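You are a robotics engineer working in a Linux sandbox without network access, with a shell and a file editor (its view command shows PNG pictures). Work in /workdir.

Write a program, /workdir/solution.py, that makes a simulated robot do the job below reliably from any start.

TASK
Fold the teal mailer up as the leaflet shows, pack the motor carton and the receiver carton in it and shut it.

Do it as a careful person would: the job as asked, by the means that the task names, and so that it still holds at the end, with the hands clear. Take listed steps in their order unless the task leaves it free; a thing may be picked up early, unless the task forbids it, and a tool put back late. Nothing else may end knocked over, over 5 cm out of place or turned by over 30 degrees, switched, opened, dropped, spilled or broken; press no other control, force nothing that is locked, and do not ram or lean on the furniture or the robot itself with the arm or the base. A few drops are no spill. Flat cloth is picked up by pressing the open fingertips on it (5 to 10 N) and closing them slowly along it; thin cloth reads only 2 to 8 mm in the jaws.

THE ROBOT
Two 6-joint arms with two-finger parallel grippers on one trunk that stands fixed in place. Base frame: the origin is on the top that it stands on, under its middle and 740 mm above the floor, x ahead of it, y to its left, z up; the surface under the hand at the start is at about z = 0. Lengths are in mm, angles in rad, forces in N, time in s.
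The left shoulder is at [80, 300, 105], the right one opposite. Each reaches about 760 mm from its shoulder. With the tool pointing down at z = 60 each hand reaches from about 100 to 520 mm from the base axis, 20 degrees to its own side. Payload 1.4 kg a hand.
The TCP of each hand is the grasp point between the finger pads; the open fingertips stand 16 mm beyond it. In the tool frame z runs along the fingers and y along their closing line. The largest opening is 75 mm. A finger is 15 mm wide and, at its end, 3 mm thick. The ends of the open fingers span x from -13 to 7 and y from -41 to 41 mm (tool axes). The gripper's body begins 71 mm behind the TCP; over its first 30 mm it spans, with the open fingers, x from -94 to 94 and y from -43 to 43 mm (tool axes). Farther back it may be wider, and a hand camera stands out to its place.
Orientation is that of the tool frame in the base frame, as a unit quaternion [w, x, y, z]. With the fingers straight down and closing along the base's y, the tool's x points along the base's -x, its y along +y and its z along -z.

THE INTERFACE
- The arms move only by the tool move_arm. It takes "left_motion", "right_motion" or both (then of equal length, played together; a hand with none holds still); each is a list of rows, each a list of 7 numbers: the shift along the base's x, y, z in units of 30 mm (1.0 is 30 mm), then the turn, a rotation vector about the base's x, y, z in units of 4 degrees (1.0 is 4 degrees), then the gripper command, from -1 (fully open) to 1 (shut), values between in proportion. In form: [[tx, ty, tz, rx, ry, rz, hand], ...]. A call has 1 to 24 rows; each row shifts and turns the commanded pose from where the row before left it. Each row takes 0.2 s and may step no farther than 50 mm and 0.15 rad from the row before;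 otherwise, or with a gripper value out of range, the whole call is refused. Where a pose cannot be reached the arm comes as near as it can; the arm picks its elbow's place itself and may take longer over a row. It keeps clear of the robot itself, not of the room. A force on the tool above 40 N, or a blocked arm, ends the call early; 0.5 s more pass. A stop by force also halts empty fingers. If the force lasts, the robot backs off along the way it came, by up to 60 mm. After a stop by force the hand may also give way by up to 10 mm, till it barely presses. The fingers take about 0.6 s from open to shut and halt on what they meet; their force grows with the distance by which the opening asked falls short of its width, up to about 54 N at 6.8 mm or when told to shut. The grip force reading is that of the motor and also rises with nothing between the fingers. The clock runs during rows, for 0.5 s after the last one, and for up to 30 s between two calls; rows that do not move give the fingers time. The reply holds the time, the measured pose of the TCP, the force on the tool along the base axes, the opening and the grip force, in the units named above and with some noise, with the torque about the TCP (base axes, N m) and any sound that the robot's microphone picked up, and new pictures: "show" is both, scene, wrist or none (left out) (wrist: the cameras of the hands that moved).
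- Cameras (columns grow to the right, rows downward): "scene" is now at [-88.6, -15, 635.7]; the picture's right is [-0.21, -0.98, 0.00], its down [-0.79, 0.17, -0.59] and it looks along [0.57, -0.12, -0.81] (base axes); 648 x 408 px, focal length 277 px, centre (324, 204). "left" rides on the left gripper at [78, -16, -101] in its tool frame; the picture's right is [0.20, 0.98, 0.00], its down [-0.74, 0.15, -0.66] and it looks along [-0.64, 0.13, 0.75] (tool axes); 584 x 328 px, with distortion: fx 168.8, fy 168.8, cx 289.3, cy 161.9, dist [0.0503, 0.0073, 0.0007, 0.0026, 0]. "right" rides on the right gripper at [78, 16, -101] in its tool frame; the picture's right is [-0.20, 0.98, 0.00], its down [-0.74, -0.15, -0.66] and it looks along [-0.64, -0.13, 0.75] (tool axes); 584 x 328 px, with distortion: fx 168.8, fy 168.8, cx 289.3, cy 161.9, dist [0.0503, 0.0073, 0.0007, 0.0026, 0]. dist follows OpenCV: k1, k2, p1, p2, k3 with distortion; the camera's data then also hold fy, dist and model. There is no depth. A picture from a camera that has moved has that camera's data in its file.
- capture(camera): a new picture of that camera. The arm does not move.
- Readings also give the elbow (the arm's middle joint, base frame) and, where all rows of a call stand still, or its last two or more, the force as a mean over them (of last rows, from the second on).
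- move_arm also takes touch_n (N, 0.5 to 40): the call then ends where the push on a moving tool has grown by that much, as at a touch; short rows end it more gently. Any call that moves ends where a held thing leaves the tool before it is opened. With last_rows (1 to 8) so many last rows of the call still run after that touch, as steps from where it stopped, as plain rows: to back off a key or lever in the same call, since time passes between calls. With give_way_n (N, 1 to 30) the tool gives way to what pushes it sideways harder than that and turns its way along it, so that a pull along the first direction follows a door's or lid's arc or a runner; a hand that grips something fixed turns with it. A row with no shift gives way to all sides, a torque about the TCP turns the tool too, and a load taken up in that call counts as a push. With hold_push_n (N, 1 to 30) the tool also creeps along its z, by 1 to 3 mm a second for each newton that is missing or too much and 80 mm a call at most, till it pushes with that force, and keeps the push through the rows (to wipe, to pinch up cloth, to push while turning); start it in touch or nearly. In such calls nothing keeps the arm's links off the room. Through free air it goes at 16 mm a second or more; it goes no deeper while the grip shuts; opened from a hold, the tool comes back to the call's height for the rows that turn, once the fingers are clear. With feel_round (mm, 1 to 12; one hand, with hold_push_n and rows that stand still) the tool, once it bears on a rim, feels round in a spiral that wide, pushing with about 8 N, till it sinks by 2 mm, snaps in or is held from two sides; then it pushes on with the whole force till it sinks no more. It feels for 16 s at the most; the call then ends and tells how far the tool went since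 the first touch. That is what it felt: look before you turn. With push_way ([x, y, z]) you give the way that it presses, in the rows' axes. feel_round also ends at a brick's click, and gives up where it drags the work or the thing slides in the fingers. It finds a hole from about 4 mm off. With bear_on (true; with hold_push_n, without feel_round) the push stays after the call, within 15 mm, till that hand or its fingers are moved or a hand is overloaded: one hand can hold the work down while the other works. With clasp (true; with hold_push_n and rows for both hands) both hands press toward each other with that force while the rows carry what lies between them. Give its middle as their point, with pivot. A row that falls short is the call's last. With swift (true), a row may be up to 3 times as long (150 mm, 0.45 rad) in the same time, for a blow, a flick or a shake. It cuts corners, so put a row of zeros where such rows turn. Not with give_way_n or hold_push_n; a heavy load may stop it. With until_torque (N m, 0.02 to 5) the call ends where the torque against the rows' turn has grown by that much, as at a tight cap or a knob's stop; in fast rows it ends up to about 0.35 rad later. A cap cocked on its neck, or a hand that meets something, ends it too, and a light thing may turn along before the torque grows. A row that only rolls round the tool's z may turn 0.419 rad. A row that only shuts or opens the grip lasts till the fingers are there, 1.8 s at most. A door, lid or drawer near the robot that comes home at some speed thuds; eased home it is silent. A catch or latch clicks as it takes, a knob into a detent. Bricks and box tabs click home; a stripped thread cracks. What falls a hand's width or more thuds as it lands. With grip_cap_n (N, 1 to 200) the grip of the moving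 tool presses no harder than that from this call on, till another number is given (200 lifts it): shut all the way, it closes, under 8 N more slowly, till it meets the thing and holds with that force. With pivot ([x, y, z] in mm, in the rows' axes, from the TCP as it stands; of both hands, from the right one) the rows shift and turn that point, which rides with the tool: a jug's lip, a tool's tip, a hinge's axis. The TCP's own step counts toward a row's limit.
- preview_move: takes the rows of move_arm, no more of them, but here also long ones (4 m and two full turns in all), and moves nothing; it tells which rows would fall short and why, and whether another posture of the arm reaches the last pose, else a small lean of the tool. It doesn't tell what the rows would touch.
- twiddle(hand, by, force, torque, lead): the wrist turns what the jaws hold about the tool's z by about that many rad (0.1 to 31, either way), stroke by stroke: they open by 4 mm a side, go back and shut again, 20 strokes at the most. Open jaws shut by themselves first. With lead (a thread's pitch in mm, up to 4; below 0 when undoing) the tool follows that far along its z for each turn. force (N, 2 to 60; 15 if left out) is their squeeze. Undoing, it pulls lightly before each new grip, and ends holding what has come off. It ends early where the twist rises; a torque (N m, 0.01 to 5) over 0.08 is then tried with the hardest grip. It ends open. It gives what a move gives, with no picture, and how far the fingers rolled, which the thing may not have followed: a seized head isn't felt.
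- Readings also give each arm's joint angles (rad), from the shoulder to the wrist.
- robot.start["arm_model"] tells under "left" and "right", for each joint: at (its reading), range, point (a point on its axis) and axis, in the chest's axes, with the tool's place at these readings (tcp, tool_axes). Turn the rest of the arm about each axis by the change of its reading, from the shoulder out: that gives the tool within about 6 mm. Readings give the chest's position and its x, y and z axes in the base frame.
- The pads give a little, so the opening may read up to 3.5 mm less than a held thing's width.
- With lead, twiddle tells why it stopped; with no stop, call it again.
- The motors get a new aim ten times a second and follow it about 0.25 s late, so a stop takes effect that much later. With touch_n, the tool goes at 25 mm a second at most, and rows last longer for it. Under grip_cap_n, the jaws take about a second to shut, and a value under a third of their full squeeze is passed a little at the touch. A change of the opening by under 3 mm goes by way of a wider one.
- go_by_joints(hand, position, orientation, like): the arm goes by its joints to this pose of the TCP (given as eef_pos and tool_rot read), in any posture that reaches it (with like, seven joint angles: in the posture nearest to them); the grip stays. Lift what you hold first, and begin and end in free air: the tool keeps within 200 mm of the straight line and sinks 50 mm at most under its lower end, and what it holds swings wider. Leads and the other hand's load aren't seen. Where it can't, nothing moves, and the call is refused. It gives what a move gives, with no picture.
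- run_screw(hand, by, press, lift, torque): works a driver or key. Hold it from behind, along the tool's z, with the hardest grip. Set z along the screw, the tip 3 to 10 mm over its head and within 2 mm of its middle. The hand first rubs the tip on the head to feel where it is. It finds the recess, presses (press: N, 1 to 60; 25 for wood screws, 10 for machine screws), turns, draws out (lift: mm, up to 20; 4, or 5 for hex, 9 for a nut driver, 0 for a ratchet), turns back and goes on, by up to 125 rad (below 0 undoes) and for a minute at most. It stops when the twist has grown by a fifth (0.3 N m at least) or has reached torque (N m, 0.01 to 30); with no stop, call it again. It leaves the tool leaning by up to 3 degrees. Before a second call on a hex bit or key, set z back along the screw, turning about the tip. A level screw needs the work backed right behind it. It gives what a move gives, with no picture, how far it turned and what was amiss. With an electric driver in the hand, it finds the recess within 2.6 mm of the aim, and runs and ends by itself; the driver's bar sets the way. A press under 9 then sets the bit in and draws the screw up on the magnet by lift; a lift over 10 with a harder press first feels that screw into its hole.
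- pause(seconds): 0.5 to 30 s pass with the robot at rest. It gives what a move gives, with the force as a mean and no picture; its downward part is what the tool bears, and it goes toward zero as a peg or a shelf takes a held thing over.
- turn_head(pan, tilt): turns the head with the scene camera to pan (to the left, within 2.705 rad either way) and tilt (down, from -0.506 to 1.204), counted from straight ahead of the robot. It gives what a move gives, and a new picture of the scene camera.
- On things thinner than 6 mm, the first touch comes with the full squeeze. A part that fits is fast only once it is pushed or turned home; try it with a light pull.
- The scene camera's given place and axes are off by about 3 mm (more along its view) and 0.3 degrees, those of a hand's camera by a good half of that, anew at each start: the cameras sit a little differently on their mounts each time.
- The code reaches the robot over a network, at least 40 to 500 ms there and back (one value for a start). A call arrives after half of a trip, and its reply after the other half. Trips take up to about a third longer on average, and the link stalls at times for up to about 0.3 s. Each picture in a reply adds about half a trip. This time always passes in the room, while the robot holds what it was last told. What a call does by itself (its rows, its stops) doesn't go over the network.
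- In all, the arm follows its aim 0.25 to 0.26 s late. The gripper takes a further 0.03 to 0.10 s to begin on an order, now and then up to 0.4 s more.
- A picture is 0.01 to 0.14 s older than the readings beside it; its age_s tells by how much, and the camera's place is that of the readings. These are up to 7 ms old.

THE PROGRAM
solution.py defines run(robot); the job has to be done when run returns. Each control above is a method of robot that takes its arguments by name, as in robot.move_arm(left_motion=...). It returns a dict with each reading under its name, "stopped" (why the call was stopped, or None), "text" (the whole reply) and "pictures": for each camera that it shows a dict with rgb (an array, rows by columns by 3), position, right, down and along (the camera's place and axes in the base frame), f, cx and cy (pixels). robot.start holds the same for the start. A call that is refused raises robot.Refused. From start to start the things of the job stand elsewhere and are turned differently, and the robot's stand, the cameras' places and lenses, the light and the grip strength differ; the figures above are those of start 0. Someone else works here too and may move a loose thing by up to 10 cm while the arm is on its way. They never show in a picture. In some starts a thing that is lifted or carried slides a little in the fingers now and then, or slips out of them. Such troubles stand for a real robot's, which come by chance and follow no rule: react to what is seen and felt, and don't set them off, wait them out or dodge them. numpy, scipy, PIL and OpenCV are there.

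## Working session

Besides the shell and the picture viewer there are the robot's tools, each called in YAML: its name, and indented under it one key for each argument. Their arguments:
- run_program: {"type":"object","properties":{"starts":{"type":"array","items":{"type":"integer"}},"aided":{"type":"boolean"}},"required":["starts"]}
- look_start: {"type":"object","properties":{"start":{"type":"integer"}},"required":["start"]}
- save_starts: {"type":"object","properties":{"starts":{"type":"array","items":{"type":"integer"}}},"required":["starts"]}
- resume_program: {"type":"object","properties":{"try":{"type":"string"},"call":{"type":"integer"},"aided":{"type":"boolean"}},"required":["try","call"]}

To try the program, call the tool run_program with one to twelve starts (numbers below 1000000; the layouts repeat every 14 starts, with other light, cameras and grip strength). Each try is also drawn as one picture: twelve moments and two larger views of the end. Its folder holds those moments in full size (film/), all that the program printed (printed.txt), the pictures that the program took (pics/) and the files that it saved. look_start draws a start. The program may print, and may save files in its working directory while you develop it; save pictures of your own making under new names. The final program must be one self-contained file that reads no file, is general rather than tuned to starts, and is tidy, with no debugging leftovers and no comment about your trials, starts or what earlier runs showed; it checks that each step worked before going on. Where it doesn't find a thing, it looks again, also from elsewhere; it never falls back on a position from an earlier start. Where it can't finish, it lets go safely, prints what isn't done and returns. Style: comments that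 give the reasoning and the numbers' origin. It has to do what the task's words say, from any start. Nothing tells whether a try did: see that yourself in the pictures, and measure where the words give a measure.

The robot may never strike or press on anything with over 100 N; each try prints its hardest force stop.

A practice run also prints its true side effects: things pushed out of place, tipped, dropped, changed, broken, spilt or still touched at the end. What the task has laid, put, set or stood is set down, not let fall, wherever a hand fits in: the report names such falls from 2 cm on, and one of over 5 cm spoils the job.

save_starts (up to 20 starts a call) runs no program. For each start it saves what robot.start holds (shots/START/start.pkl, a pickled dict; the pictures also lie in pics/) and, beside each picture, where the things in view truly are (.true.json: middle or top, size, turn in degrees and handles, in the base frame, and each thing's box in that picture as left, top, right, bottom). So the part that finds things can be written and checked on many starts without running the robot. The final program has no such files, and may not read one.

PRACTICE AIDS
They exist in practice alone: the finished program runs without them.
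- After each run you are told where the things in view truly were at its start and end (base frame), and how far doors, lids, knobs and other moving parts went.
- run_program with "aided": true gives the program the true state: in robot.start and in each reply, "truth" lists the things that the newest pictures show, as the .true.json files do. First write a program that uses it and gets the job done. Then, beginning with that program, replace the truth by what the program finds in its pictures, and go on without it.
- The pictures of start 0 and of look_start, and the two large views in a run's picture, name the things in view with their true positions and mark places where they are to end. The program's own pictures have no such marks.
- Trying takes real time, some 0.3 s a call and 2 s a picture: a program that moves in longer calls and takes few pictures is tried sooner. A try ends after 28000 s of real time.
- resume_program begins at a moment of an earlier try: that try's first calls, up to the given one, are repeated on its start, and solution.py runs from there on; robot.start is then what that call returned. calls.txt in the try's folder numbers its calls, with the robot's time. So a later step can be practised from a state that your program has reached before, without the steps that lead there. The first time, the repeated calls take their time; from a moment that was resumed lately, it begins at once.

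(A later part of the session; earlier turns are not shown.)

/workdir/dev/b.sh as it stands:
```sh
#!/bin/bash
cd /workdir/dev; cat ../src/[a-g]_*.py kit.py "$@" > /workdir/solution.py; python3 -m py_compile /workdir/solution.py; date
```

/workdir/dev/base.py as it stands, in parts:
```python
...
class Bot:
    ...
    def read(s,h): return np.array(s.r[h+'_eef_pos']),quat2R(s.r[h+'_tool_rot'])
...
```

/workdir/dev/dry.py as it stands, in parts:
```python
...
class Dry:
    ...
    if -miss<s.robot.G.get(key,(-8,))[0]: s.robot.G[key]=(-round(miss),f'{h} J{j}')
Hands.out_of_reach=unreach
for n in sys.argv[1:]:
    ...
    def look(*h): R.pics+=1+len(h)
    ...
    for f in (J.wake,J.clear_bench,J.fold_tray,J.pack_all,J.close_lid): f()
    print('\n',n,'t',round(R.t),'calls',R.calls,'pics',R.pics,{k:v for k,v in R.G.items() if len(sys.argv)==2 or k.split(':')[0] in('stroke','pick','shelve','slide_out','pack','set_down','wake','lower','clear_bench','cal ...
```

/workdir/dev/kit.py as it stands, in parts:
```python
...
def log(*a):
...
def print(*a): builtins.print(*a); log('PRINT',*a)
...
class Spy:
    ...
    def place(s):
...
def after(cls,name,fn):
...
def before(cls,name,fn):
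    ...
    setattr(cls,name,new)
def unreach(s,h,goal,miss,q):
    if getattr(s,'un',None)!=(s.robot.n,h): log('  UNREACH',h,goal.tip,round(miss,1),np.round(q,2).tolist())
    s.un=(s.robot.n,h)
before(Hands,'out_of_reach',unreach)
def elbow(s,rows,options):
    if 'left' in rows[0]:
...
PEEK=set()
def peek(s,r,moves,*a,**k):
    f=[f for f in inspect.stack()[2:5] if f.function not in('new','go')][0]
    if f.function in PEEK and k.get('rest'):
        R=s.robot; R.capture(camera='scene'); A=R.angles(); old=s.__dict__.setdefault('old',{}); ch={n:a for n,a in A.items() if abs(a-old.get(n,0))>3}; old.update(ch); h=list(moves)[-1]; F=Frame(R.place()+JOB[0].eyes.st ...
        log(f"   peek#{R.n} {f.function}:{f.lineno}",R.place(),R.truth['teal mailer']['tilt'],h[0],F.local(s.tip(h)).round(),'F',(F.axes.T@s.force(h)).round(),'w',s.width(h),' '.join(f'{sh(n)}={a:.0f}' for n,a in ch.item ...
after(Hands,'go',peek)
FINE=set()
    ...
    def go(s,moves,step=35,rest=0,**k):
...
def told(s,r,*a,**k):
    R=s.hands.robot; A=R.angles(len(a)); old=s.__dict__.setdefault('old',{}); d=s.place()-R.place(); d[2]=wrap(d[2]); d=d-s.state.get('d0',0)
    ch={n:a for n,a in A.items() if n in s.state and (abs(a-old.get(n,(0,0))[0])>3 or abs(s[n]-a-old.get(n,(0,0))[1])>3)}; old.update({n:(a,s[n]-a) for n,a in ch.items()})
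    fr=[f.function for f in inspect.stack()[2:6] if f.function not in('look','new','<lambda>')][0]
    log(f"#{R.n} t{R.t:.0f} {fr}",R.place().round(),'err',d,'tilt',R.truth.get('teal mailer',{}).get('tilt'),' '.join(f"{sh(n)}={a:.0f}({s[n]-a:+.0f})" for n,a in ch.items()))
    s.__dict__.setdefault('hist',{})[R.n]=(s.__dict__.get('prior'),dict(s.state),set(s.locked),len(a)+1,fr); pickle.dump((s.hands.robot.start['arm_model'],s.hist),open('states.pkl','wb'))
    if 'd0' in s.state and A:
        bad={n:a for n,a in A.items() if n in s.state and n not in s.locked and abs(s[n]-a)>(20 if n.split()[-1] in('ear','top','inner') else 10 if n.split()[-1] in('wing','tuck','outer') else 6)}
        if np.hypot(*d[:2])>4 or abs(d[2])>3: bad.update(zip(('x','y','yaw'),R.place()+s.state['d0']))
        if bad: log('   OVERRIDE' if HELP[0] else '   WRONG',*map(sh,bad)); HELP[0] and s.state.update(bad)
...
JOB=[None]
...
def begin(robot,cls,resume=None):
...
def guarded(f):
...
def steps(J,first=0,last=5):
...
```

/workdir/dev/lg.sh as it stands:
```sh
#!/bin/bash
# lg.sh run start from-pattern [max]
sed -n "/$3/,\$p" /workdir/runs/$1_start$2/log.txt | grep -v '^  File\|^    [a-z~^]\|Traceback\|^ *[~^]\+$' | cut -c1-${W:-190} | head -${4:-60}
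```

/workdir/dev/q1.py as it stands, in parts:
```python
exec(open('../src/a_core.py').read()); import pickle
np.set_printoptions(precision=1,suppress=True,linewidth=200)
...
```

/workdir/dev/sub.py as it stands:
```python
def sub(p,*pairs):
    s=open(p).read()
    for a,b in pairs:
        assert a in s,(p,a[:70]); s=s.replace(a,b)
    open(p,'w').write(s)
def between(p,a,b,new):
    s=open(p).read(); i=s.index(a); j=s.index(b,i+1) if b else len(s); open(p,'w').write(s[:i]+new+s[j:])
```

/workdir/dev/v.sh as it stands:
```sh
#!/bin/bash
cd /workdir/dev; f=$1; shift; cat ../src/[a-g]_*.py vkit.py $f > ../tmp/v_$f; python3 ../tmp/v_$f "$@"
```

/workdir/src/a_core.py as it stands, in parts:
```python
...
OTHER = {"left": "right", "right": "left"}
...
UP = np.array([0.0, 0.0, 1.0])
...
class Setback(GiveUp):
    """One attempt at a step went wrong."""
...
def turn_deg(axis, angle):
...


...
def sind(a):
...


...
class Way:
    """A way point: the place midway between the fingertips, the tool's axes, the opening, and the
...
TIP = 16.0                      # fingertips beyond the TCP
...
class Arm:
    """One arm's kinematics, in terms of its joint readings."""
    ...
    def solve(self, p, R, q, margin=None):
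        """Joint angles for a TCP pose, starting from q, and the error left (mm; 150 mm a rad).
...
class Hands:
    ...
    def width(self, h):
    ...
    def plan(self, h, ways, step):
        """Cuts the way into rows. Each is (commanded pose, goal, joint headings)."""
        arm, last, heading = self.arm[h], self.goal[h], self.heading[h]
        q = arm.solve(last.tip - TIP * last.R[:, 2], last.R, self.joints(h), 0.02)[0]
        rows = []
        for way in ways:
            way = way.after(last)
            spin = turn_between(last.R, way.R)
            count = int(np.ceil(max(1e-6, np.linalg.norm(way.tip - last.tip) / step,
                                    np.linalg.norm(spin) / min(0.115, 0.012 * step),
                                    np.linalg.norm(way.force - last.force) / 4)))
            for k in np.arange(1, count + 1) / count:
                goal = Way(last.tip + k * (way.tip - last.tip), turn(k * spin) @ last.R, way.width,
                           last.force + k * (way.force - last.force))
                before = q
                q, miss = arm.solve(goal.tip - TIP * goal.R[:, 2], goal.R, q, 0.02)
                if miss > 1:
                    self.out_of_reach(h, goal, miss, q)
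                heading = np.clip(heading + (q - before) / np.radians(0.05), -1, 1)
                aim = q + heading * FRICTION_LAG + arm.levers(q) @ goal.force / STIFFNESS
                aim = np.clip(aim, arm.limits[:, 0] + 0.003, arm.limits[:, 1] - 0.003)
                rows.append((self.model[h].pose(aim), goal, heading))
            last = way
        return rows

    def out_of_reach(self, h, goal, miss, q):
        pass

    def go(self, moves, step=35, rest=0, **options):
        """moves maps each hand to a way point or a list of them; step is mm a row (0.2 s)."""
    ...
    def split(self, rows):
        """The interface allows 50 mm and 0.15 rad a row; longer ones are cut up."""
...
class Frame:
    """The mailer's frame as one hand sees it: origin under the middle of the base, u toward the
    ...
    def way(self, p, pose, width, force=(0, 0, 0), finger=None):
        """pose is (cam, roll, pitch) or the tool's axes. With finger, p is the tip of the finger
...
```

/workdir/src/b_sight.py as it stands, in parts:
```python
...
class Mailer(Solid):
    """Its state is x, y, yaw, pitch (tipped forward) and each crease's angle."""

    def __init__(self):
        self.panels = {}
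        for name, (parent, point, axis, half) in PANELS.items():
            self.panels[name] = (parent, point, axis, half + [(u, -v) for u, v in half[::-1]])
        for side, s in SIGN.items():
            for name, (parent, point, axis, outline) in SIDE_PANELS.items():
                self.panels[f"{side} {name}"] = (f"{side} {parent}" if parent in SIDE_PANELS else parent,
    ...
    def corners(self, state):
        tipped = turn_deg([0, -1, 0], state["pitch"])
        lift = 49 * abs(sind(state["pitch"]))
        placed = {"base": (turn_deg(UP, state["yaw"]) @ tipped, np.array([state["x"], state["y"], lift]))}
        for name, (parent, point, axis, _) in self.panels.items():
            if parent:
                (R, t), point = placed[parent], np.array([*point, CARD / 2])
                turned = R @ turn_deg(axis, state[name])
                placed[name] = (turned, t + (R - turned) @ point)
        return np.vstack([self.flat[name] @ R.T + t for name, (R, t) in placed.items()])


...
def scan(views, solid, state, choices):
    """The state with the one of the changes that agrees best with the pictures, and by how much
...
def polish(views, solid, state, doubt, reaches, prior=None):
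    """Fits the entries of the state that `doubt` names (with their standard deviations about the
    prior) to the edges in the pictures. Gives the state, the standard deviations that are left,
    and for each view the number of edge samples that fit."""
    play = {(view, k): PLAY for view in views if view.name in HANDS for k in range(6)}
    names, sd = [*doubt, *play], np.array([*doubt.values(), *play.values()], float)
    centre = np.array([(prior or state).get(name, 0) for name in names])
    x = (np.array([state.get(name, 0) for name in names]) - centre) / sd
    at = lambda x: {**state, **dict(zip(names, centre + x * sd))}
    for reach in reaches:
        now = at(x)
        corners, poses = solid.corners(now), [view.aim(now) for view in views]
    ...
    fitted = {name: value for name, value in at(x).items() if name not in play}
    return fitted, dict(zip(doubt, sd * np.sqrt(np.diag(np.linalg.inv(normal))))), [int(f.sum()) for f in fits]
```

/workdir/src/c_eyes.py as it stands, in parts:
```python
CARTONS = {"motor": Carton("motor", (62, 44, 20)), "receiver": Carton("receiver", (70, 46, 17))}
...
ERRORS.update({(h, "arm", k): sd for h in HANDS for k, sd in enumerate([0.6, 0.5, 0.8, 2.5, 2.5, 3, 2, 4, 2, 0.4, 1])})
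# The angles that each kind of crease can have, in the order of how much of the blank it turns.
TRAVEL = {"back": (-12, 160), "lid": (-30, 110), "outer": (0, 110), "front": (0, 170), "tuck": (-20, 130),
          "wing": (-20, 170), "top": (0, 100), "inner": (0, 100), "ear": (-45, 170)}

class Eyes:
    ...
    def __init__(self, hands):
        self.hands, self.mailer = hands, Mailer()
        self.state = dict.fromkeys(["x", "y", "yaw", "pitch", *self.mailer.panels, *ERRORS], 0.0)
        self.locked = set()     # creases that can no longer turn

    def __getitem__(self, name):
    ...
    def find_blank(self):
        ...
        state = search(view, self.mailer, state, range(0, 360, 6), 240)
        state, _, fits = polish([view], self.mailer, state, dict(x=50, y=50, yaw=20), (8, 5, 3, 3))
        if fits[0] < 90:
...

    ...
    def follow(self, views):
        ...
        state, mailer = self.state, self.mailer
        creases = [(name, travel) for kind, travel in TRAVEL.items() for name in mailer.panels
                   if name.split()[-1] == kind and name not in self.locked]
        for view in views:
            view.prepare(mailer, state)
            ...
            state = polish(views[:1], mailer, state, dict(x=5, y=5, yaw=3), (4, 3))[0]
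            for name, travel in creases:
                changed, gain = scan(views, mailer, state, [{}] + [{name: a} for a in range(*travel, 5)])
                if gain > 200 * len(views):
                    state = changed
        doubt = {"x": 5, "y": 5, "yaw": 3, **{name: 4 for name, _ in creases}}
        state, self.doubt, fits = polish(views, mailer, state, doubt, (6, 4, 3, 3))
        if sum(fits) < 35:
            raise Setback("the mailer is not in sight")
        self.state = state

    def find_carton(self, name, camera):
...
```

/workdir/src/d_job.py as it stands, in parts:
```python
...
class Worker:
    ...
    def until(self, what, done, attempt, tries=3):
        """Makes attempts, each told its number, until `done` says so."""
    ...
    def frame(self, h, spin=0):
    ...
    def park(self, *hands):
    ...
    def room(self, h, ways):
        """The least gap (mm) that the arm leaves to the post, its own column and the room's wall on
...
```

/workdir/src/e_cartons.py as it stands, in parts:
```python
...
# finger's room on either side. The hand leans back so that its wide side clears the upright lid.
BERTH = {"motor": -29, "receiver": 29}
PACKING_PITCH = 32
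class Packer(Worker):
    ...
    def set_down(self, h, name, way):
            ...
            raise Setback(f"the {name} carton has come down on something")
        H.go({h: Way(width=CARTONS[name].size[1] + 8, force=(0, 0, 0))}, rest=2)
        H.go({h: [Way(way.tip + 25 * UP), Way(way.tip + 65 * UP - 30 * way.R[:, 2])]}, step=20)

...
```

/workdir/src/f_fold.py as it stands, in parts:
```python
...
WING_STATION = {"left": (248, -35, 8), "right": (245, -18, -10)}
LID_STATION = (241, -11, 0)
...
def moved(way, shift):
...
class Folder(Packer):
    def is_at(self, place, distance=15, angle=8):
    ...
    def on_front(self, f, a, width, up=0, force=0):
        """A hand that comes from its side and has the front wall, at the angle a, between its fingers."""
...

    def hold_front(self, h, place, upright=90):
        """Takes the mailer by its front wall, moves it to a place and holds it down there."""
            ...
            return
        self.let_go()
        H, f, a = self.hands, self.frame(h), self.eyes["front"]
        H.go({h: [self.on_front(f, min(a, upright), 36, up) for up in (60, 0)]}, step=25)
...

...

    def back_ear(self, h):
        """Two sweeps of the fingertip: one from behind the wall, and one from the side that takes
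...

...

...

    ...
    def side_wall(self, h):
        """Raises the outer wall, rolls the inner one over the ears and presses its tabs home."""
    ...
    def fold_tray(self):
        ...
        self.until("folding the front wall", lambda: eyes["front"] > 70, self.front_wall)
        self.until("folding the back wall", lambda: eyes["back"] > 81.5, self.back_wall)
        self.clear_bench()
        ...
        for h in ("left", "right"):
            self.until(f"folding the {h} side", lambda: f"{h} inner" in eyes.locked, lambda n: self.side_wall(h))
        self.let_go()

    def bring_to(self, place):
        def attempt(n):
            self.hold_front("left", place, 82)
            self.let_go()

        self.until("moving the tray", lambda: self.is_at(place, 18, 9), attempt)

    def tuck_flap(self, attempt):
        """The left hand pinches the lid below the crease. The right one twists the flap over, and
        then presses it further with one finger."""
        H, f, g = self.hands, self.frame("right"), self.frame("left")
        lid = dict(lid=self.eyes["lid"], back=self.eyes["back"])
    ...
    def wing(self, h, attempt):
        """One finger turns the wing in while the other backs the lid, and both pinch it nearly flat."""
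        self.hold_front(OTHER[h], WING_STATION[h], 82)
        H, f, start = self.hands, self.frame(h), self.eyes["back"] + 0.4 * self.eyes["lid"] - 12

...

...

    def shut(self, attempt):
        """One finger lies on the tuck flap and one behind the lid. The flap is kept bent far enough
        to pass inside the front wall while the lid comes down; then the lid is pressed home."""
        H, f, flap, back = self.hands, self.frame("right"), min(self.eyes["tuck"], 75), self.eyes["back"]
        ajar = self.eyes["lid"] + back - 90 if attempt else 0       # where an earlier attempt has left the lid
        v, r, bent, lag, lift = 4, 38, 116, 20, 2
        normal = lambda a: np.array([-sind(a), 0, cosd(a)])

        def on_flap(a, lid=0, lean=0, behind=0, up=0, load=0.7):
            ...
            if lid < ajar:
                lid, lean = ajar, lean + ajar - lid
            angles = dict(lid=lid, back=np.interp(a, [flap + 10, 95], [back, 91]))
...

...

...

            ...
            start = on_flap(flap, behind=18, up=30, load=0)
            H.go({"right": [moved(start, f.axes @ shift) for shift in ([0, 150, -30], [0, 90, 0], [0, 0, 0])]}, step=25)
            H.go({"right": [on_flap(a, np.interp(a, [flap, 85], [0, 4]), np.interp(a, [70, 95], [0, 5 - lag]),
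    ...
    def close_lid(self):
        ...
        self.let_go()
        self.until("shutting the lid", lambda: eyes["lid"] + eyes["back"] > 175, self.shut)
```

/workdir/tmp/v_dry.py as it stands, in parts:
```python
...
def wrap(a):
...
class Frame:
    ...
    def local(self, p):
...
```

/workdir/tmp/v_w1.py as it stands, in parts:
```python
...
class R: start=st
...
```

View /workdir/runs/070_start10/film.png

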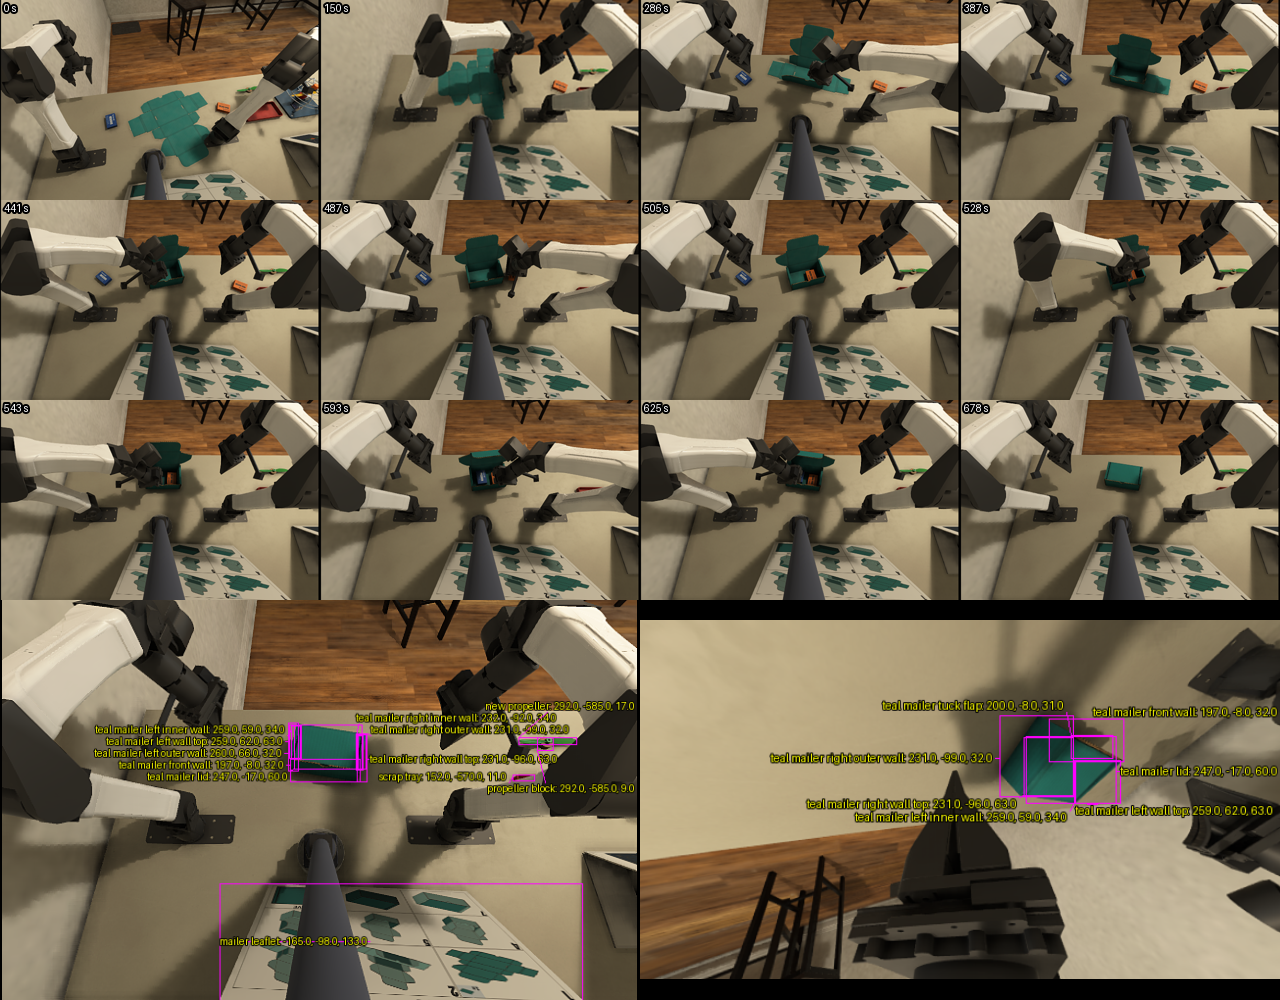

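```bash
cd /workdir; cp -r src src_070; cat > tmp/e1.py <<'E'
from sub import *
sub('src/a_core.py',
("""                q, miss = arm.solve(goal.tip - TIP * goal.R[:, 2], goal.R, q, 0.02)
                if miss > 1:
                    self.out_of_reach(h, goal, miss, q)
""","""                q = arm.solve(goal.tip - TIP * goal.R[:, 2], goal.R, q, 0.02)[0]
"""),
("""    def out_of_reach(self, h, goal, miss, q):
        pass

""",""))
sub('src/b_sight.py',
("""Gives the state, the standard deviations that are left,
    and for each view the number of edge samples that fit.""","""Gives the state and, for each view, the number of edge
    samples that fit."""),
("return fitted, dict(zip(doubt, sd * np.sqrt(np.diag(np.linalg.inv(normal))))), [int(f.sum()) for f in fits]","return fitted, [int(f.sum()) for f in fits]"))
s=open('src/c_eyes.py').read().replace(', _, fits = polish',', fits = polish'); open('src/c_eyes.py','w').write(s)
sub('src/c_eyes.py',
("""# The angles that each kind of crease can have, in the order of how much of the blank it turns.
TRAVEL = {"back": (-12, 160), "lid": (-30, 110), "outer": (0, 110), "front": (0, 170), "tuck": (-20, 130),
          "wing": (-20, 170), "top": (0, 100), "inner": (0, 100), "ear": (-45, 170)}""",
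"""# The angles that each kind of crease can rest at, in the order of how much of the blank it turns.
TRAVEL = {"back": (-12, 100), "lid": (-10, 10), "outer": (-3, 110), "front": (-5, 95), "tuck": (-20, 80),
          "wing": (-20, 105), "top": (-5, 100), "inner": (-5, 100), "ear": (-45, 120)}"""),
("""        self.locked = set()     # creases that can no longer turn
""","""        self.travel = {name: span for kind, span in TRAVEL.items() for name in self.mailer.panels if name.endswith(kind)}
        self.locked = set()     # creases that can no longer turn
"""),
("""        creases = [(name, travel) for kind, travel in TRAVEL.items() for name in mailer.panels
                   if name.split()[-1] == kind and name not in self.locked]
""","""        creases = {name: span for name, span in self.travel.items() if name not in self.locked}
"""),
("""            for name, travel in creases:
                changed, gain = scan(views, mailer, state, [{}] + [{name: a} for a in range(*travel, 5)])""",
"""            for name, span in creases.items():
                changed, gain = scan(views, mailer, state, [{}] + [{name: a} for a in range(*span, 5)])"""),
("""        doubt = {"x": 5, "y": 5, "yaw": 3, **{name: 4 for name, _ in creases}}
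        state, self.doubt, fits = polish(views, mailer, state, doubt, (6, 4, 3, 3))
""","""        state, fits = polish(views, mailer, state, {"x": 5, "y": 5, "yaw": 3, **dict.fromkeys(creases, 4)}, (6, 4, 3, 3))
"""),
("""            raise Setback("the mailer is not in sight")
        self.state = state
""","""            raise Setback("the mailer is not in sight")
        self.state = {**state, **{name: np.clip(state[name], *span) for name, span in creases.items()}}
"""),
('["x", "y", "yaw", "pitch", *self','["x", "y", "yaw", *self'))
sub('src/b_sight.py',
('Its state is x, y, yaw, pitch (tipped forward) and each','Its state is x, y, yaw and each'),
("""        tipped = turn_deg([0, -1, 0], state["pitch"])
        lift = 49 * abs(sind(state["pitch"]))
        placed = {"base": (turn_deg(UP, state["yaw"]) @ tipped, np.array([state["x"], state["y"], lift]))}
""","""        placed = {"base": (turn_deg(UP, state["yaw"]), np.array([state["x"], state["y"], 0]))}
"""))
sub('src/e_cartons.py',
('BERTH = {"motor": -29, "receiver": 29}','BERTH = {"motor": -28, "receiver": 28}'),
("""        H.go({h: Way(width=CARTONS[name].size[1] + 8, force=(0, 0, 0))}, rest=2)
""","""        for gap in (2.5, 6):        # in two steps, or a finger would kick the other carton away
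            H.go({h: Way(width=CARTONS[name].size[1] + gap, force=(0, 0, 0))}, rest=1)
"""))
between('src/f_fold.py','    def hold_front(','    def back_ear(','''    def hold_front(self, h, place):
        """Takes the mailer by its front wall, moves it to a place and holds it down there. A hand
        that holds it already keeps it where it is."""
        if self.holding and self.holding[0] == h:
            return
        self.let_go()
        H, f, a = self.hands, self.frame(h), self.eyes["front"]
        H.go({h: [self.on_front(f, a, 36, up) for up in (60, 0)]}, step=25)
        H.go({h: [self.on_front(f, a, width) for width in (14, 10.5, 7, 0)]}, rest=1)
        if H.width(h) > 8:
            raise Setback("the front wall is not in the grip")
        self.carry(h, place)

    def carry(self, h, place):
        """Slides the held mailer to a place, so slowly that cartons in it stay where they are."""
        f = Frame(place, h)
        self.hands.go({h: [self.on_front(f, 90, 0), self.on_front(f, 90, 0, force=10)]}, step=3, rest=1)
        self.holding = h, f, 90
        self.look({**dict(zip(("x", "y", "yaw"), place)), "front": 90})
        if not self.is_at(place, 20, 10):
            raise Setback("the mailer has not come along")

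    def let_go(self):
        if self.holding:
            (h, f, a), self.holding = self.holding, None
            self.hands.go({h: [Way(force=(0, 0, 0)), Way(width=7), Way(width=36), Way(width=36), self.on_front(f, a, 36, 60)]}, step=25)
            self.park(h)
            self.look()

''')
sub('src/f_fold.py',
("""        self.until("folding the back wall",""","""        eyes.travel["front"] = (70, 92)
        self.until("folding the back wall","""),
("""lambda n: self.side_wall(h))
        self.let_go()

    def bring_to(self, place):
        def attempt(n):
            self.hold_front("left", place, 82)
            self.let_go()

        self.until("moving the tray", lambda: self.is_at(place, 18, 9), attempt)
""","""lambda n: self.side_wall(h))
        self.bring_to(LID_STATION)

    def bring_to(self, place):
        """Leaves the tray standing free at a place."""
        def attempt(n):
            if not self.is_at(place, 5, 3):
                self.carry(self.holding[0], place) if self.holding else self.hold_front("left", place)
            self.let_go()

        # The ears in the side walls now leave the front and back walls a few degrees of play.
        self.eyes.travel.update(front=(81, 92), back=(81, 92))
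        self.until("moving the tray", lambda: self.is_at(place, 18, 9) and not self.holding, attempt)
"""),
("self.hold_front(OTHER[h], WING_STATION[h], 82)","self.hold_front(OTHER[h], WING_STATION[h])"),
("""    def shut(self, attempt):""",'''    def lean_front(self):
        """Leans the front wall out as far as its ears allow, which leaves the tuck flap 8 mm more
        room. The right hand presses on its side wall, or the tray would tip instead."""
        self.hold_front("left", WING_STATION["right"])
        H, f, g = self.hands, self.frame("right"), self.holding[1]
        on_side = lambda z, out=0, force=0: f.way((5, 80 + out, z), (180, 30, 15), 0, (0, 0, -force))
        H.go({"right": [on_side(85, 50), on_side(78, 6), on_side(68)]}, step=15)
        H.go({"right": on_side(62, 0, 9)}, step=3, rest=1)
        H.go({"left": self.on_front(g, 79, 0, force=4)}, step=2, rest=3)
        H.go({"left": self.on_front(g, 82, 0)})
        H.go({"right": [on_side(64), on_side(78, 6), on_side(85, 50)]}, step=15)
        self.park("right")
        self.holding, self.eyes.state["front"] = ("left", g, 82), 82
        self.let_go()

    def shut(self, attempt):'''),
("""        H, f, flap, back = self.hands, self.frame("right"), min(self.eyes["tuck"], 75), self.eyes["back"]
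        ajar = self.eyes["lid"] + back - 90 if attempt else 0       # where an earlier attempt has left the lid
""","""        upright = self.eyes["lid"] < 15
        if upright:
            self.lean_front()
        self.eyes.travel.update(lid=(-10, 95), tuck=(30, 95))
        H, f, flap, back = self.hands, self.frame("right"), min(self.eyes["tuck"], 75), self.eyes["back"]
        ajar = 0 if upright else self.eyes["lid"] + back - 90       # where an earlier attempt has left the lid
"""),
("lid, lean = ajar, lean + ajar - lid","lid, lean = ajar, ajar - lag"),
("""            H.go({"right": [moved(start, f.axes @ shift) for shift in ([0, 150, -30], [0, 90, 0], [0, 0, 0])]}, step=25)""",
"""            H.go({"right": [moved(start, f.axes @ [ajar * out / 150, out, up]) for out, up in ((150, -30), (90, 0), (0, 0))]}, step=25)"""),
("""        self.let_go()
        self.until("shutting""","""        self.until("shutting"""))
sub('dev/kit.py',
("""def unreach(s,h,goal,miss,q):
    if getattr(s,'un',None)!=(s.robot.n,h): log('  UNREACH',h,goal.tip,round(miss,1),np.round(q,2).tolist())
    s.un=(s.robot.n,h)
before(Hands,'out_of_reach',unreach)
""","""def unreach(s,r,p,R,q,margin=None):
    if margin and r[1]>6 and JOB[0] and getattr(s,'un',None)!=JOB[0].hands.robot.n:
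        s.un=JOB[0].hands.robot.n; log('  UNREACH',p,round(r[1],1),np.round(r[0],2).tolist())
after(Arm,'solve',unreach)
"""))
sub('dev/dry.py',
("""def unreach(s,h,goal,miss,q):
    name=[f for f in inspect.stack() if f.function not in('unreach','plan',""","""def unreach(a,p,R_,q,margin=None,old=Arm.solve):
    r=old(a,p,R_,q,margin)
    if margin and r[1]>8: note(J.hands,'left' if a.points[0,1]>0 else 'right',r[1],r[0])
    return r
def note(s,h,miss,q):
    name=[f for f in inspect.stack() if f.function not in('note','unreach','plan',"""),
("Hands.out_of_reach=unreach","Arm.solve=unreach"),
("""    print('\\n',n,'t'""","""    if len(sys.argv)==2:
        print(R.G); R.G={}; E.state.update(lid=46,tuck=69); J.shut(1)
    print('\\n',n,'t'"""))
E
PYTHONPATH=dev python3 tmp/e1.py && dev/v.sh dry.py 6
```

```text
  File "/workdir/tmp/e1.py", line 102
    ""","""lambda n: self.side_wall(h))
        ^^^^^^^^^^^^^^^^^^^^^^^^^^^^^^^
SyntaxError: invalid syntax. Perhaps you forgot a comma?
```

```bash
cd /workdir; python3 - <<'E'
s=open('tmp/e1.py').read()
s=s.replace('''""","""lambda n: self.side_wall(h))
        self.bring_to''','''""",\'\'\'lambda n: self.side_wall(h))
        self.bring_to''').replace('''and not self.holding, attempt)
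"""),''','''and not self.holding, attempt)
\'\'\'),''')
open('tmp/e1.py','w').write(s)
E
PYTHONPATH=dev python3 tmp/e1.py && dev/v.sh dry.py 6
```

```text
stroke [ 260.4  -82.9 -171.2] stroke [254.1 -65.3 132.8] {'calibrate:960': (22, 'l elbow/wall'), 'calibrate:962': (21, 'l elbow/wall'), 'front_wall:1215': (19, 'r camera/upper arm'), 'front_wall:1217': (8, 'l rail/table'), 'front_wall:1227': (17, 'r rail/table'), 'front_wall:1228': (22, 'r rail/table'), 'front_wall:1232': (14, 'l rail/table'), 'swing:1241': (19, 'hands'), 'back_wall:1269': (12, 'r camera/table'), 'hold_front:1305': (14, 'l elbow/wall'), 'let_go:1324': (15, 'l elbow/wall'), 'carry:1314': (11, 'r camera/column'), 'raise_side:1391': (14, 'r camera/column'), 'raise_side:1393': (8, 'r camera/column'), 'side_wall:1435': (17, 'hands'), 'seat:1446': (18, 'hands'), 'seat:1447': (20, 'hands'), 'seat:1448': (21, 'hands'), 'seat:1452': (21, 'hands'), 'seat:1463': (18, 'l elbow/wall'), 'let_go:1323': (17, 'r camera/column'), 'shelve:1061': (21, 'r camera/upper arm'), 'pick:1025': (17, 'l elbow/wall'), 'pack:1092': (9, 'l elbow/wall'), 'pack:1095': (12, "l ('finger', 1)/mailer"), 'lower:891': (2, "r ('finger', -1)/mailer"), 'lower:892': (-4, "l ('finger', 1)/mailer"), 'set_down:1047': (2, "r ('finger', -1)/mailer"), 'set_down:1048': (4, "l ('finger', 1)/mailer"), 'pick:1030': (18, 'l elbow/wall'), 'pick:1034': (19, 'l elbow/wall'), 'pack:1099': (13, 'l elbow/wall'), 'wing:1543': (22, 'l camera/column'), 'wing:1544': (16, 'l elbow/wall'), 'wing:1545': (17, 'l elbow/wall'), 'wing:1546': (18, 'l elbow/wall'), 'wing:1547': (10, 'l camera/column'), 'lean_front:1556': (15, 'r camera/column'), 'lean_front:1561': (20, 'r camera/upper arm')}

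 6 t 666 calls 263 pics 100 {'shut:1601': (14, 'r camera/column')}
```

```bash
cd /workdir; cat >> dev/kit.py <<'E'
def cartons(R):
    p=R.place(); F=Frame(p,'left'); out=''
    for n in CARTONS:
        t=R.truth.get(n+' carton')
        if t and np.hypot(*(np.array(t['centre'][:2])-p[:2]))<80: u,v,z=F.local(np.array(t['centre'])); out+=f" {n[0].upper()}({u:.0f},{v:.0f},{z:.0f},{wrap(2*(t['yaw']-p[2]))/2:.0f})"
    return out
E
python3 - <<'E'
s=open('/workdir/dev/kit.py').read()
s=s.replace("""for n,a in ch.items()))
after(Hands,'go',peek)""","""for n,a in ch.items())+cartons(R))
after(Hands,'go',peek)""")
s=s.replace("""({s[n]-a:+.0f})" for n,a in ch.items()))""","""({s[n]-a:+.0f})" for n,a in ch.items())+cartons(R))""")
open('/workdir/dev/kit.py','w').write(s)
E
cat > dev/n6.py <<'E'
def run(robot):
    J=begin(robot,Folder); PEEK.update(('lean_front','shut','set_down'))
    guarded(lambda:J.bring_to(LID_STATION)); steps(J,3)
E
dev/b.sh n6.py
```

```text
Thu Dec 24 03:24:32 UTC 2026
```

resume_program:
  try: "067_start8"
  call: 242
  aided: true

```text
start 8: the program ran to its end; ended at 749 s after 194 calls; force stops 0; side effects: none; picture: runs/071_start8/film.png
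truly, at the start (base frame, mm): teal mailer middle [206.0, -107.0, 2.0], turned 95.0 degrees; motor carton middle [228.0, -418.0, 10.0], turned 145.0 degrees; teal mailer inside top [202.0, -108.0, 3.0], turned 95.0 degrees; receiver carton middle [1.0, 131.0, 9.0], turned 98.0 degrees; new propeller middle [192.0, -635.0, 17.0], turned 90.0 degrees; propeller block middle [192.0, -635.0, 9.0], turned 90.0 degrees; scrap tray middle [52.0, -620.0, 11.0], turned 90.0 degrees; wire guard middle [87.0, -850.0, 93.0], turned 90.0 degrees; cracked propeller middle [87.0, -850.0, 67.0], turned 90.0 degrees; teal mailer right inner wall middle [190.0, 73.0, 2.0], turned to -0.0 degrees (shut 90.0, open 0.0); teal mailer right front ear middle [275.0, 0.0, 2.0], turned to -0.0 degrees (shut 90.0, open 0.0); teal mailer right wall top middle [193.0, 40.0, 2.0], turned to -0.0 degrees (shut 90.0, open 0.0); teal mailer left inner wall middle [222.0, -287.0, 2.0], turned to -0.0 degrees (shut 90.0, open 0.0); teal mailer right outer wall middle [196.0, 6.0, 2.0], turned to -0.0 degrees (shut 90.0, open 0.0); teal mailer left wall top middle [219.0, -255.0, 2.0], turned to -0.0 degrees (shut 90.0, open 0.0); teal mailer left outer wall middle [216.0, -221.0, 2.0], turned to -0.0 degrees (shut 90.0, open 0.0)
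truly, at the end (base frame, mm): teal mailer right wall top middle [233.0, -103.0, 63.0], turned to 83.2 degrees (shut 90.0, open 0.0); teal mailer left wall top middle [257.0, 55.0, 63.0], turned to 85.5 degrees (shut 90.0, open 0.0); teal mailer right outer wall middle [232.0, -107.0, 32.0], turned to 89.6 degrees (shut 90.0, open 0.0); teal mailer left outer wall middle [257.0, 58.0, 32.0], turned to 89.5 degrees (shut 90.0, open 0.0); teal mailer right inner wall middle [233.0, -100.0, 34.0], turned to 96.1 degrees (shut 90.0, open 0.0); teal mailer left inner wall middle [256.0, 51.0, 33.0], turned to 93.8 degrees (shut 90.0, open 0.0); teal mailer lid middle [246.0, -24.0, 60.0], turned to 91.9 degrees (shut 90.0, open 0.0); teal mailer front wall middle [196.0, -17.0, 32.0], turned to 88.7 degrees (shut 90.0, open 0.0); teal mailer tuck flap middle [199.0, -17.0, 31.0], turned to 87.6 degrees (shut 90.0, open 0.0); new propeller middle [192.0, -635.0, 17.0], turned 90.0 degrees; propeller block middle [192.0, -635.0, 9.0], turned 90.0 degrees; scrap tray middle [52.0, -620.0, 11.0], turned 90.0 degrees
truly, parts that move: teal mailer right inner wall turns from 90 (shut) to 0 (open) degrees: -0 at the start, -0 to 97.2 on the way, 96.1 at the end; teal mailer right front ear turns from 90 (shut) to 0 (open) degrees: -0 at the start, -0 to 89.4 on the way, 89.4 at the end; teal mailer right wall top turns from 90 (shut) to 0 (open) degrees: -0 at the start, -0 to 83.2 on the way, 83.2 at the end; teal mailer left inner wall turns from 90 (shut) to 0 (open) degrees: -0 at the start, -0 to 98.5 on the way, 93.8 at the end; teal mailer right outer wall turns from 90 (shut) to 0 (open) degrees: -0 at the start, -0 to 89.6 on the way, 89.6 at the end; teal mailer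 left wall top turns from 90 (shut) to 0 (open) degrees: -0 at the start, -0 to 85.5 on the way, 85.5 at the end; teal mailer left outer wall turns from 90 (shut) to 0 (open) degrees: -0 at the start, -0 to 89.6 on the way, 89.5 at the end; teal mailer left lid wing turns from 90 (shut) to 0 (open) degrees: 1.2 at the start, 0.3 to 163.6 on the way, 89 at the end
packing the receiver carton: the receiver carton is not in the grip
DONE
```

```bash
cd /workdir; W=190 dev/lg.sh 071 8 'moving the tray' 70 | grep -v 'CARTON\|^==' 
```

```text
#247 t471 carry [238. -16.   0.] err [ 0.1 -0.7 -0.1] tilt 0 back=87(-2) front=90(+1) Lbe=89(+1) Linner=97(-7) Louter=90(+0) Ltop=82(+8) Rfe=89(+1) Rinner=97(-7) Router=90(+0) Rtop=82(+8)
#252 t477 let_go [237. -14.   0.] err [ 0.8 -0.7 -0.7] tilt 0 Rbe=89(+1)
END real 48
   peek#264 set_down:1047 [237. -14.   0.] 0 r [  4. 375.   4.] F [0. 0. 3.] w 46.8 back=87 front=90 Linner=97 Louter=90 Ltop=82 Rbe=89 Router=90
   peek#266 set_down:1047 [237. -14.   0.] 0 r [  3. 375.   4.] F [0. 0. 3.] w 49.9 
#278 t516 pack [237. -14.   0.] err [ 0.8 -0.2 -0.5] tilt 0 front=90(-2)
   peek#287 set_down:1047 [235. -16.   1.] 0 r [ 3. 26.  7.] F [-0.  0.  0.] w 46.1 Rinner=97 Rtop=82 M(0,-29,13,-1)
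   peek#289 set_down:1047 [235. -17.   2.] 0 r [ 3. 25.  7.] F [-0.  0.  1.] w 50.2  M(-1,-29,13,-1)
#295 t533 pack [235. -17.   2.] err [-0.  -0.7 -0.8] tilt 0  M(-1,-29,13,-1)
PRINT packing the receiver carton: the receiver carton is not in the grip
  ELBOW 354
  ELBOW 357
  ELBOW 357
  ELBOW 356
#311 t552 look_round [235. -17.   2.] err [ 0.2 -0.7 -0.9] tilt 0  M(-1,-29,13,-1)
   peek#323 set_down:1047 [235. -17.   2.] 0 l [ 24. 302.   6.] F [ 0. -1. -1.] w 49.0 Lbe=89 M(-1,-29,13,-1)
   peek#325 set_down:1047 [235. -17.   2.] 0 l [ 24. 302.   6.] F [ 0. -1. -2.] w 51.8  M(-1,-29,13,-1)
  ELBOW 357
#336 t585 pack [235. -17.   2.] err [-0.3 -1.7 -0.9] tilt 0  M(-1,-29,13,-1)
   peek#345 set_down:1047 [233. -11.   1.] 0 l [ 0. 20.  9.] F [ 1.  0. -2.] w 48.0  M(0,-34,13,0) R(0,26,11,1)
   peek#347 set_down:1047 [233. -11.   1.] 0 l [ 0. 21.  8.] F [ 1.  0. -1.] w 52.1  M(0,-34,13,0) R(0,25,12,1)
#353 t602 pack [233. -11.   1.] err [ 0.4 -0.6 -1. ] tilt 0  M(0,-34,13,0) R(0,25,12,1)
#369 t638 tuck_flap [234. -11.   1.] err [ 0.6 -0.4 -0.8] tilt 0 tuck=59(+1) M(0,-34,13,1) R(0,26,12,1)
#374 t648 carry [246. -38.   8.] err [-0.6  0.9  0. ] tilt 0  M(0,-33,13,2) R(-0,25,12,2)
#381 t665 wing [247. -40.   8.] err [-0.4  0.5 -0.9] tilt 0 back=91(-2) tuck=53(+1) M(0,-33,13,1) R(-0,25,12,1)
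#386 t671 let_go [247. -40.   8.] err [-0.2 -0.2 -0.9] tilt 0 Lwing=87(+0) M(0,-33,13,1) R(-0,25,12,1)
#391 t681 carry [244. -28.  -9.] err [-0.  -1.1 -1. ] tilt 0 Lfe=89(+1) Linner=94(-4) Ltop=86(+4) tuck=56(-1) M(-1,-35,13,0) R(0,25,12,0)
#398 t698 wing [245. -26.  -9.] err [ 0.4 -1.3 -1.7] tilt 1 Rwing=87(+3) tuck=52(+1) M(-1,-35,14,1) R(0,24,12,0)
   peek#401 lean_front:1557 [245. -26.  -9.] 1 r [-14. 109.  33.] F [-0.  0. -0.] w 0.0 back=91 Linner=94 Lwing=87 Ltop=86 Rwing=87 tuck=52 M(-1,-35,14,1) R(0,25,12,0)
   peek#403 lean_front:1558 [242. -26. -10.] 11 l [-55.  56.  44.] F [ 1. -1. -7.] w 2.4  M(-2,-35,23,1) R(-1,25,21,0)
#411 t717 let_go [240. -24.  -8.] err [ 0.6 -0.2 -1.1] tilt 0 front=90(+1) M(1,-34,13,0) R(2,24,12,0)
   peek#414 shut:1602 [240. -24.  -8.] 0 r [ 28.   7. 146.] F [ 0. -1. -3.] w 54.7 lid=7 tuck=94 M(1,-34,13,0) R(2,24,12,0)
   peek#416 shut:1604 [240. -24.  -8.] 0 r [ 19.   5. 139.] F [-0. -1. -5.] w 40.8 tuck=107 M(1,-34,13,0) R(2,24,12,0)
   peek#418 shut:1606 [240. -24.  -8.] 0 r [  6.   5. 130.] F [-0. -1. -4.] w 40.8 lid=19 tuck=113 M(1,-34,13,0) R(2,24,12,0)
   peek#420 shut:1606 [240. -24.  -8.] 0 r [-11.   4. 116.] F [ 0. -1. -4.] w 41.0 Lfe=89 lid=35 M(1,-34,13,0) R(2,24,12,0)
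   peek#422 shut:1606 [246. -22.  -8.] 0 r [-26.   5.  91.] F [-1.  1. -1.] w 37.9 lid=58 M(-0,-35,13,0) R(1,24,12,0)
   peek#424 shut:1606 [249. -23.  -8.] 0 r [-33.   5.  80.] F [ 1. -1. -3.] w 38.2 lid=67 tuck=108 M(-1,-35,13,0) R(-0,24,12,0)
   peek#426 shut:1607 [248. -24.  -8.] 0 r [-40.   4.  85.] F [-2.  0. -3.] w 59.8 front=82 tuck=100 M(-1,-35,13,0) R(0,25,12,0)
   peek#428 shut:1610 [247. -24.  -8.] 0 r [-47.   8.  56.] F [-2.  1. -8.] w 60.0 lid=92 tuck=88 M(-1,-36,13,0) R(1,24,12,1)
   peek#430 shut:1612 [245. -24.  -9.] 0 r [-36.   9.  59.] F [ -0.  -1. -10.] w 32.4 front=89 M(-0,-36,13,1) R(0,24,12,1)
#436 t749 shut [245. -24.  -9.] err [ 0.5 -1.2 -1. ] tilt 0 Lwing=89(-4) lid=92(-1) Rwing=89(-2) tuck=88(+2) M(-0,-36,13,1) R(0,24,12,1)
END real 706
```

```bash
cd /workdir; for f in $(grep -l 'peek.*shut' runs/0[5-7]*/log.txt); do echo $f; grep 'peek.* shut' $f | sed 's/.*\] [0-9]* r \[/[/; s/F \[.*\] w/w/' | cut -c1-90 | head -9 | tr '\n' ';' ; echo; done | tail -14
```

```text
runs/071_start8/log.txt
[ 28.   7. 146.] w 54.7 lid=7 tuck=94 M(1,-34,13,0) R(2,24,12,0);[ 19.   5. 139.] w 40.8 tuck=107 M(1,-34,13,0) R(2,24,12,0);[  6.   5. 130.] w 40.8 lid=19 tuck=113 M(1,-34,13,0) R(2,24,12,0);[-11.   4. 116.] w 41.0 Lfe=89 lid=35 M(1,-34,13,0) R(2,24,12,0);[-26.   5.  91.] w 37.9 lid=58 M(-0,-35,13,0) R(1,24,12,0);[-33.   5.  80.] w 38.2 lid=67 tuck=108 M(-1,-35,13,0) R(-0,24,12,0);[-40.   4.  85.] w 59.8 front=82 tuck=100 M(-1,-35,13,0) R(0,25,12,0);[-47.   8.  56.] w 60.0 lid=92 tuck=88 M(-1,-36,13,0) R(1,24,12,1);[-36.   9.  59.] w 32.4 front=89 M(-0,-36,13,1) R(0,24,12,1);
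```

```bash
cd /workdir; for f in $(grep -l 'tuck=1[01][0-9]\|tuck.\?: 1[01][0-9]' runs/*/log.txt runs/*/printed.txt 2>/dev/null); do echo $f $(grep -o 'lid=[0-9]* tuck=[0-9]*\|tuck=[0-9]*\|lid=[0-9]*' $f | tail -14 | tr '\n' ' '); done | tail -8 | cut -c1-220; ls dev
```

```text
runs/055_start6/log.txt lid= tuck=90 lid=0 tuck=86 tuck=83 tuck=82 lid=20 lid=1 tuck=107 lid=17 tuck=150 tuck=119 lid=7 tuck=130 tuck=93
runs/056_start6/log.txt tuck=82 lid=3 tuck=138 lid=34 tuck=142 lid=60 tuck=153 lid=76 tuck=98 lid=92 tuck=92 lid=63 tuck=100
runs/057_start6/log.txt lid=2 tuck=64 lid= tuck=61 lid=1 lid= tuck=51 lid=6 tuck=106 lid=9 tuck=117 lid=26 tuck=128 lid=44 lid=59 tuck=126 lid=64 tuck=99 lid=92 tuck=88 lid=79 tuck=96
runs/058_start6/log.txt tuck=51 lid=6 tuck=99 lid=9 tuck=105 lid=24 lid=41 lid=60 tuck=102 lid=69 lid=65 tuck=99 lid=92 tuck=88
runs/059_start6/log.txt tuck=51 lid=6 tuck=98 lid=9 tuck=109 lid=21 tuck=114 lid=38 lid=58 tuck=109 lid=68 tuck=116 tuck=99 lid=92 tuck=88
runs/071_start8/log.txt tuck=53 tuck=56 tuck=52 tuck=52 lid=7 tuck=94 tuck=107 lid=19 tuck=113 lid=35 lid=58 lid=67 tuck=108 tuck=100 lid=92 tuck=88 lid=92 tuck=88
b.sh
base.py
c1.py
c2.py
c3.py
clr.py
col.py
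devkit.py
dry.py
e1.py
e2.py
e3.py
e4.py
fake.py
flat.py
j1.py
kin.py
kit.py
l.sh
lg.sh
m1.py
m2.py
m3.py
mk.sh
mont.py
n1.py
n2.py
n3.py
n4.py
n5.py
n6.py
ops.py
q1.py
rect.py
rs.py
sim.py
sub.py
t.py
t1.py
tr.py
v.sh
v1.py
v10.py
v11.py
v12.py
v13.py
v14.py
v15.py
v16.py
v2.py
v3.py
v4.py
v5.py
v6.py
v7.py
v8.py
v9.py
v9h.py
vkit.py
w1.py
x1.py
```

```bash
cd /workdir; grep -B5 -A9 'not in the grip' runs/071_start8/log.txt | grep -v ELBOW | cut -c1-150; grep -B4 -A9 'not in the grip' runs/070_start0/log.txt | grep -v ELBOW | cut -c1-150
```

```text
   peek#289 set_down:1047 [235. -17.   2.] 0 r [ 3. 25.  7.] F [-0.  0.  1.] w 50.2  M(-1,-29,13,-1)
#295 t533 pack [235. -17.   2.] err [-0.  -0.7 -0.8] tilt 0  M(-1,-29,13,-1)
== #296 t533 real 181 packing the receiver carton
#298 t533 CARTON receiver ([247.0, 287.0, 9.0], -130.0, 0) scene [ 1.5  3.6 -0.9]
#300 t539 CARTON receiver ([247.0, 287.0, 9.0], -130.0, 0) left [ 1.9  4.1 -0.3]
PRINT packing the receiver carton: the receiver carton is not in the grip
#311 t552 look_round [235. -17.   2.] err [ 0.2 -0.7 -0.9] tilt 0  M(-1,-29,13,-1)
#313 t552 CARTON receiver ([227.0, 218.0, 9.0], -130.0, 0) scene [ 0.3  3.5 -0.8]
#315 t557 CARTON receiver ([227.0, 218.0, 9.0], -130.0, 0) left [-1.   4.  -0.3]
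   peek#323 set_down:1047 [235. -17.   2.] 0 l [ 24. 302.   6.] F [ 0. -1. -1.] w 49.0 Lbe=89 M(-1,-29,13,-1)
   peek#325 set_down:1047 [235. -17.   2.] 0 l [ 24. 302.   6.] F [ 0. -1. -2.] w 51.8  M(-1,-29,13,-1)
#296 t558 pack [251. -25.  15.] err [ 0.3 -1.1 -0.1] tilt 0 
== #297 t558 real 1707 packing the receiver carton
#299 t558 CARTON receiver ([248.0, 285.0, 9.0], 50.0, 0) scene [ 0.7  1.7 -0.6]
#301 t565 CARTON receiver ([248.0, 285.0, 9.0], 50.0, 0) left [0.1 3.1 0. ]
PRINT packing the receiver carton: the receiver carton is not in the grip
#312 t579 look_round [251. -25.  15.] err [ 0.4 -1.1 -0.1] tilt 0 
#314 t579 CARTON receiver ([276.0, 350.0, 9.0], 50.0, 0) scene [-0.1  0.8  0.4]
#320 t596 CARTON receiver ([260.0, 256.0, 9.0], 47.0, 0) scene [ 0.3  1.4 -1.3]
#322 t601 CARTON receiver ([260.0, 256.0, 9.0], 47.0, 0) left [0.3 3.1 0.2]
   peek#327 pack:1099 [251. -25.  15.] 0 l [-19. 138.  20.] F [ 0. -0. -0.] w 44.2 
```

```bash
cd /workdir; grep -h 'PRINT' runs/06[3-9]*/log.txt runs/07*/log.txt | sort | uniq -c | sort -rn | cut -c1-140; grep -h 'TEXT' runs/06[3-9]*/log.txt runs/07*/log.txt | sed 's/.*TEXT//; s/[0-9.]\+/N/g' | cut -c1-110 | sort | uniq -c | sort -rn | head; for f in runs/06[3-9]*/log.txt runs/07*/log.txt; do awk -v f=$f '/^==/{s=$0} /left the tool/{ if (s ~ /carton/) print f, s, $0}' $f; done | cut -c1-200
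```

```text
      4 PRINT packing the receiver carton: the receiver carton is not in the grip
      4 PRINT folding the right wing: the mailer has not come along
      2 PRINT withdrawing the right hand: a pose was out of reach
      2 PRINT shutting the lid: a pose was out of reach
      1 PRINT packing the receiver carton: the receiver carton has moved
      1 PRINT packing the receiver carton: the receiver carton has come down on something
      1 PRINT packing the receiver carton: the mailer is not in sight
      1 PRINT moving the receiver carton aside: the receiver carton has moved
      1 PRINT folding the right wing: a pose was out of reach
     18  ['heard: click']
     12  ['stopped in row N (left hand): the held thing left the tool; the commanded pose is now the measured one']
      5  ["right hand out of reach, approached as far as the arm can: row N (row N: the arm would meet the robot's bod
      4  ['stopped in row N (right hand): the held thing left the tool; the commanded pose is now the measured one']
      2  ['heard: click', 'stopped in row N (left hand): the held thing left the tool; the commanded pose is now the m
      1  ['the left forearm leant on something, up to N N']
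      1  ['heard: thud, thud, thud']
      1  ['heard: click', 'stopped in row N (right hand): the held thing left the tool; the commanded pose is now the 
```

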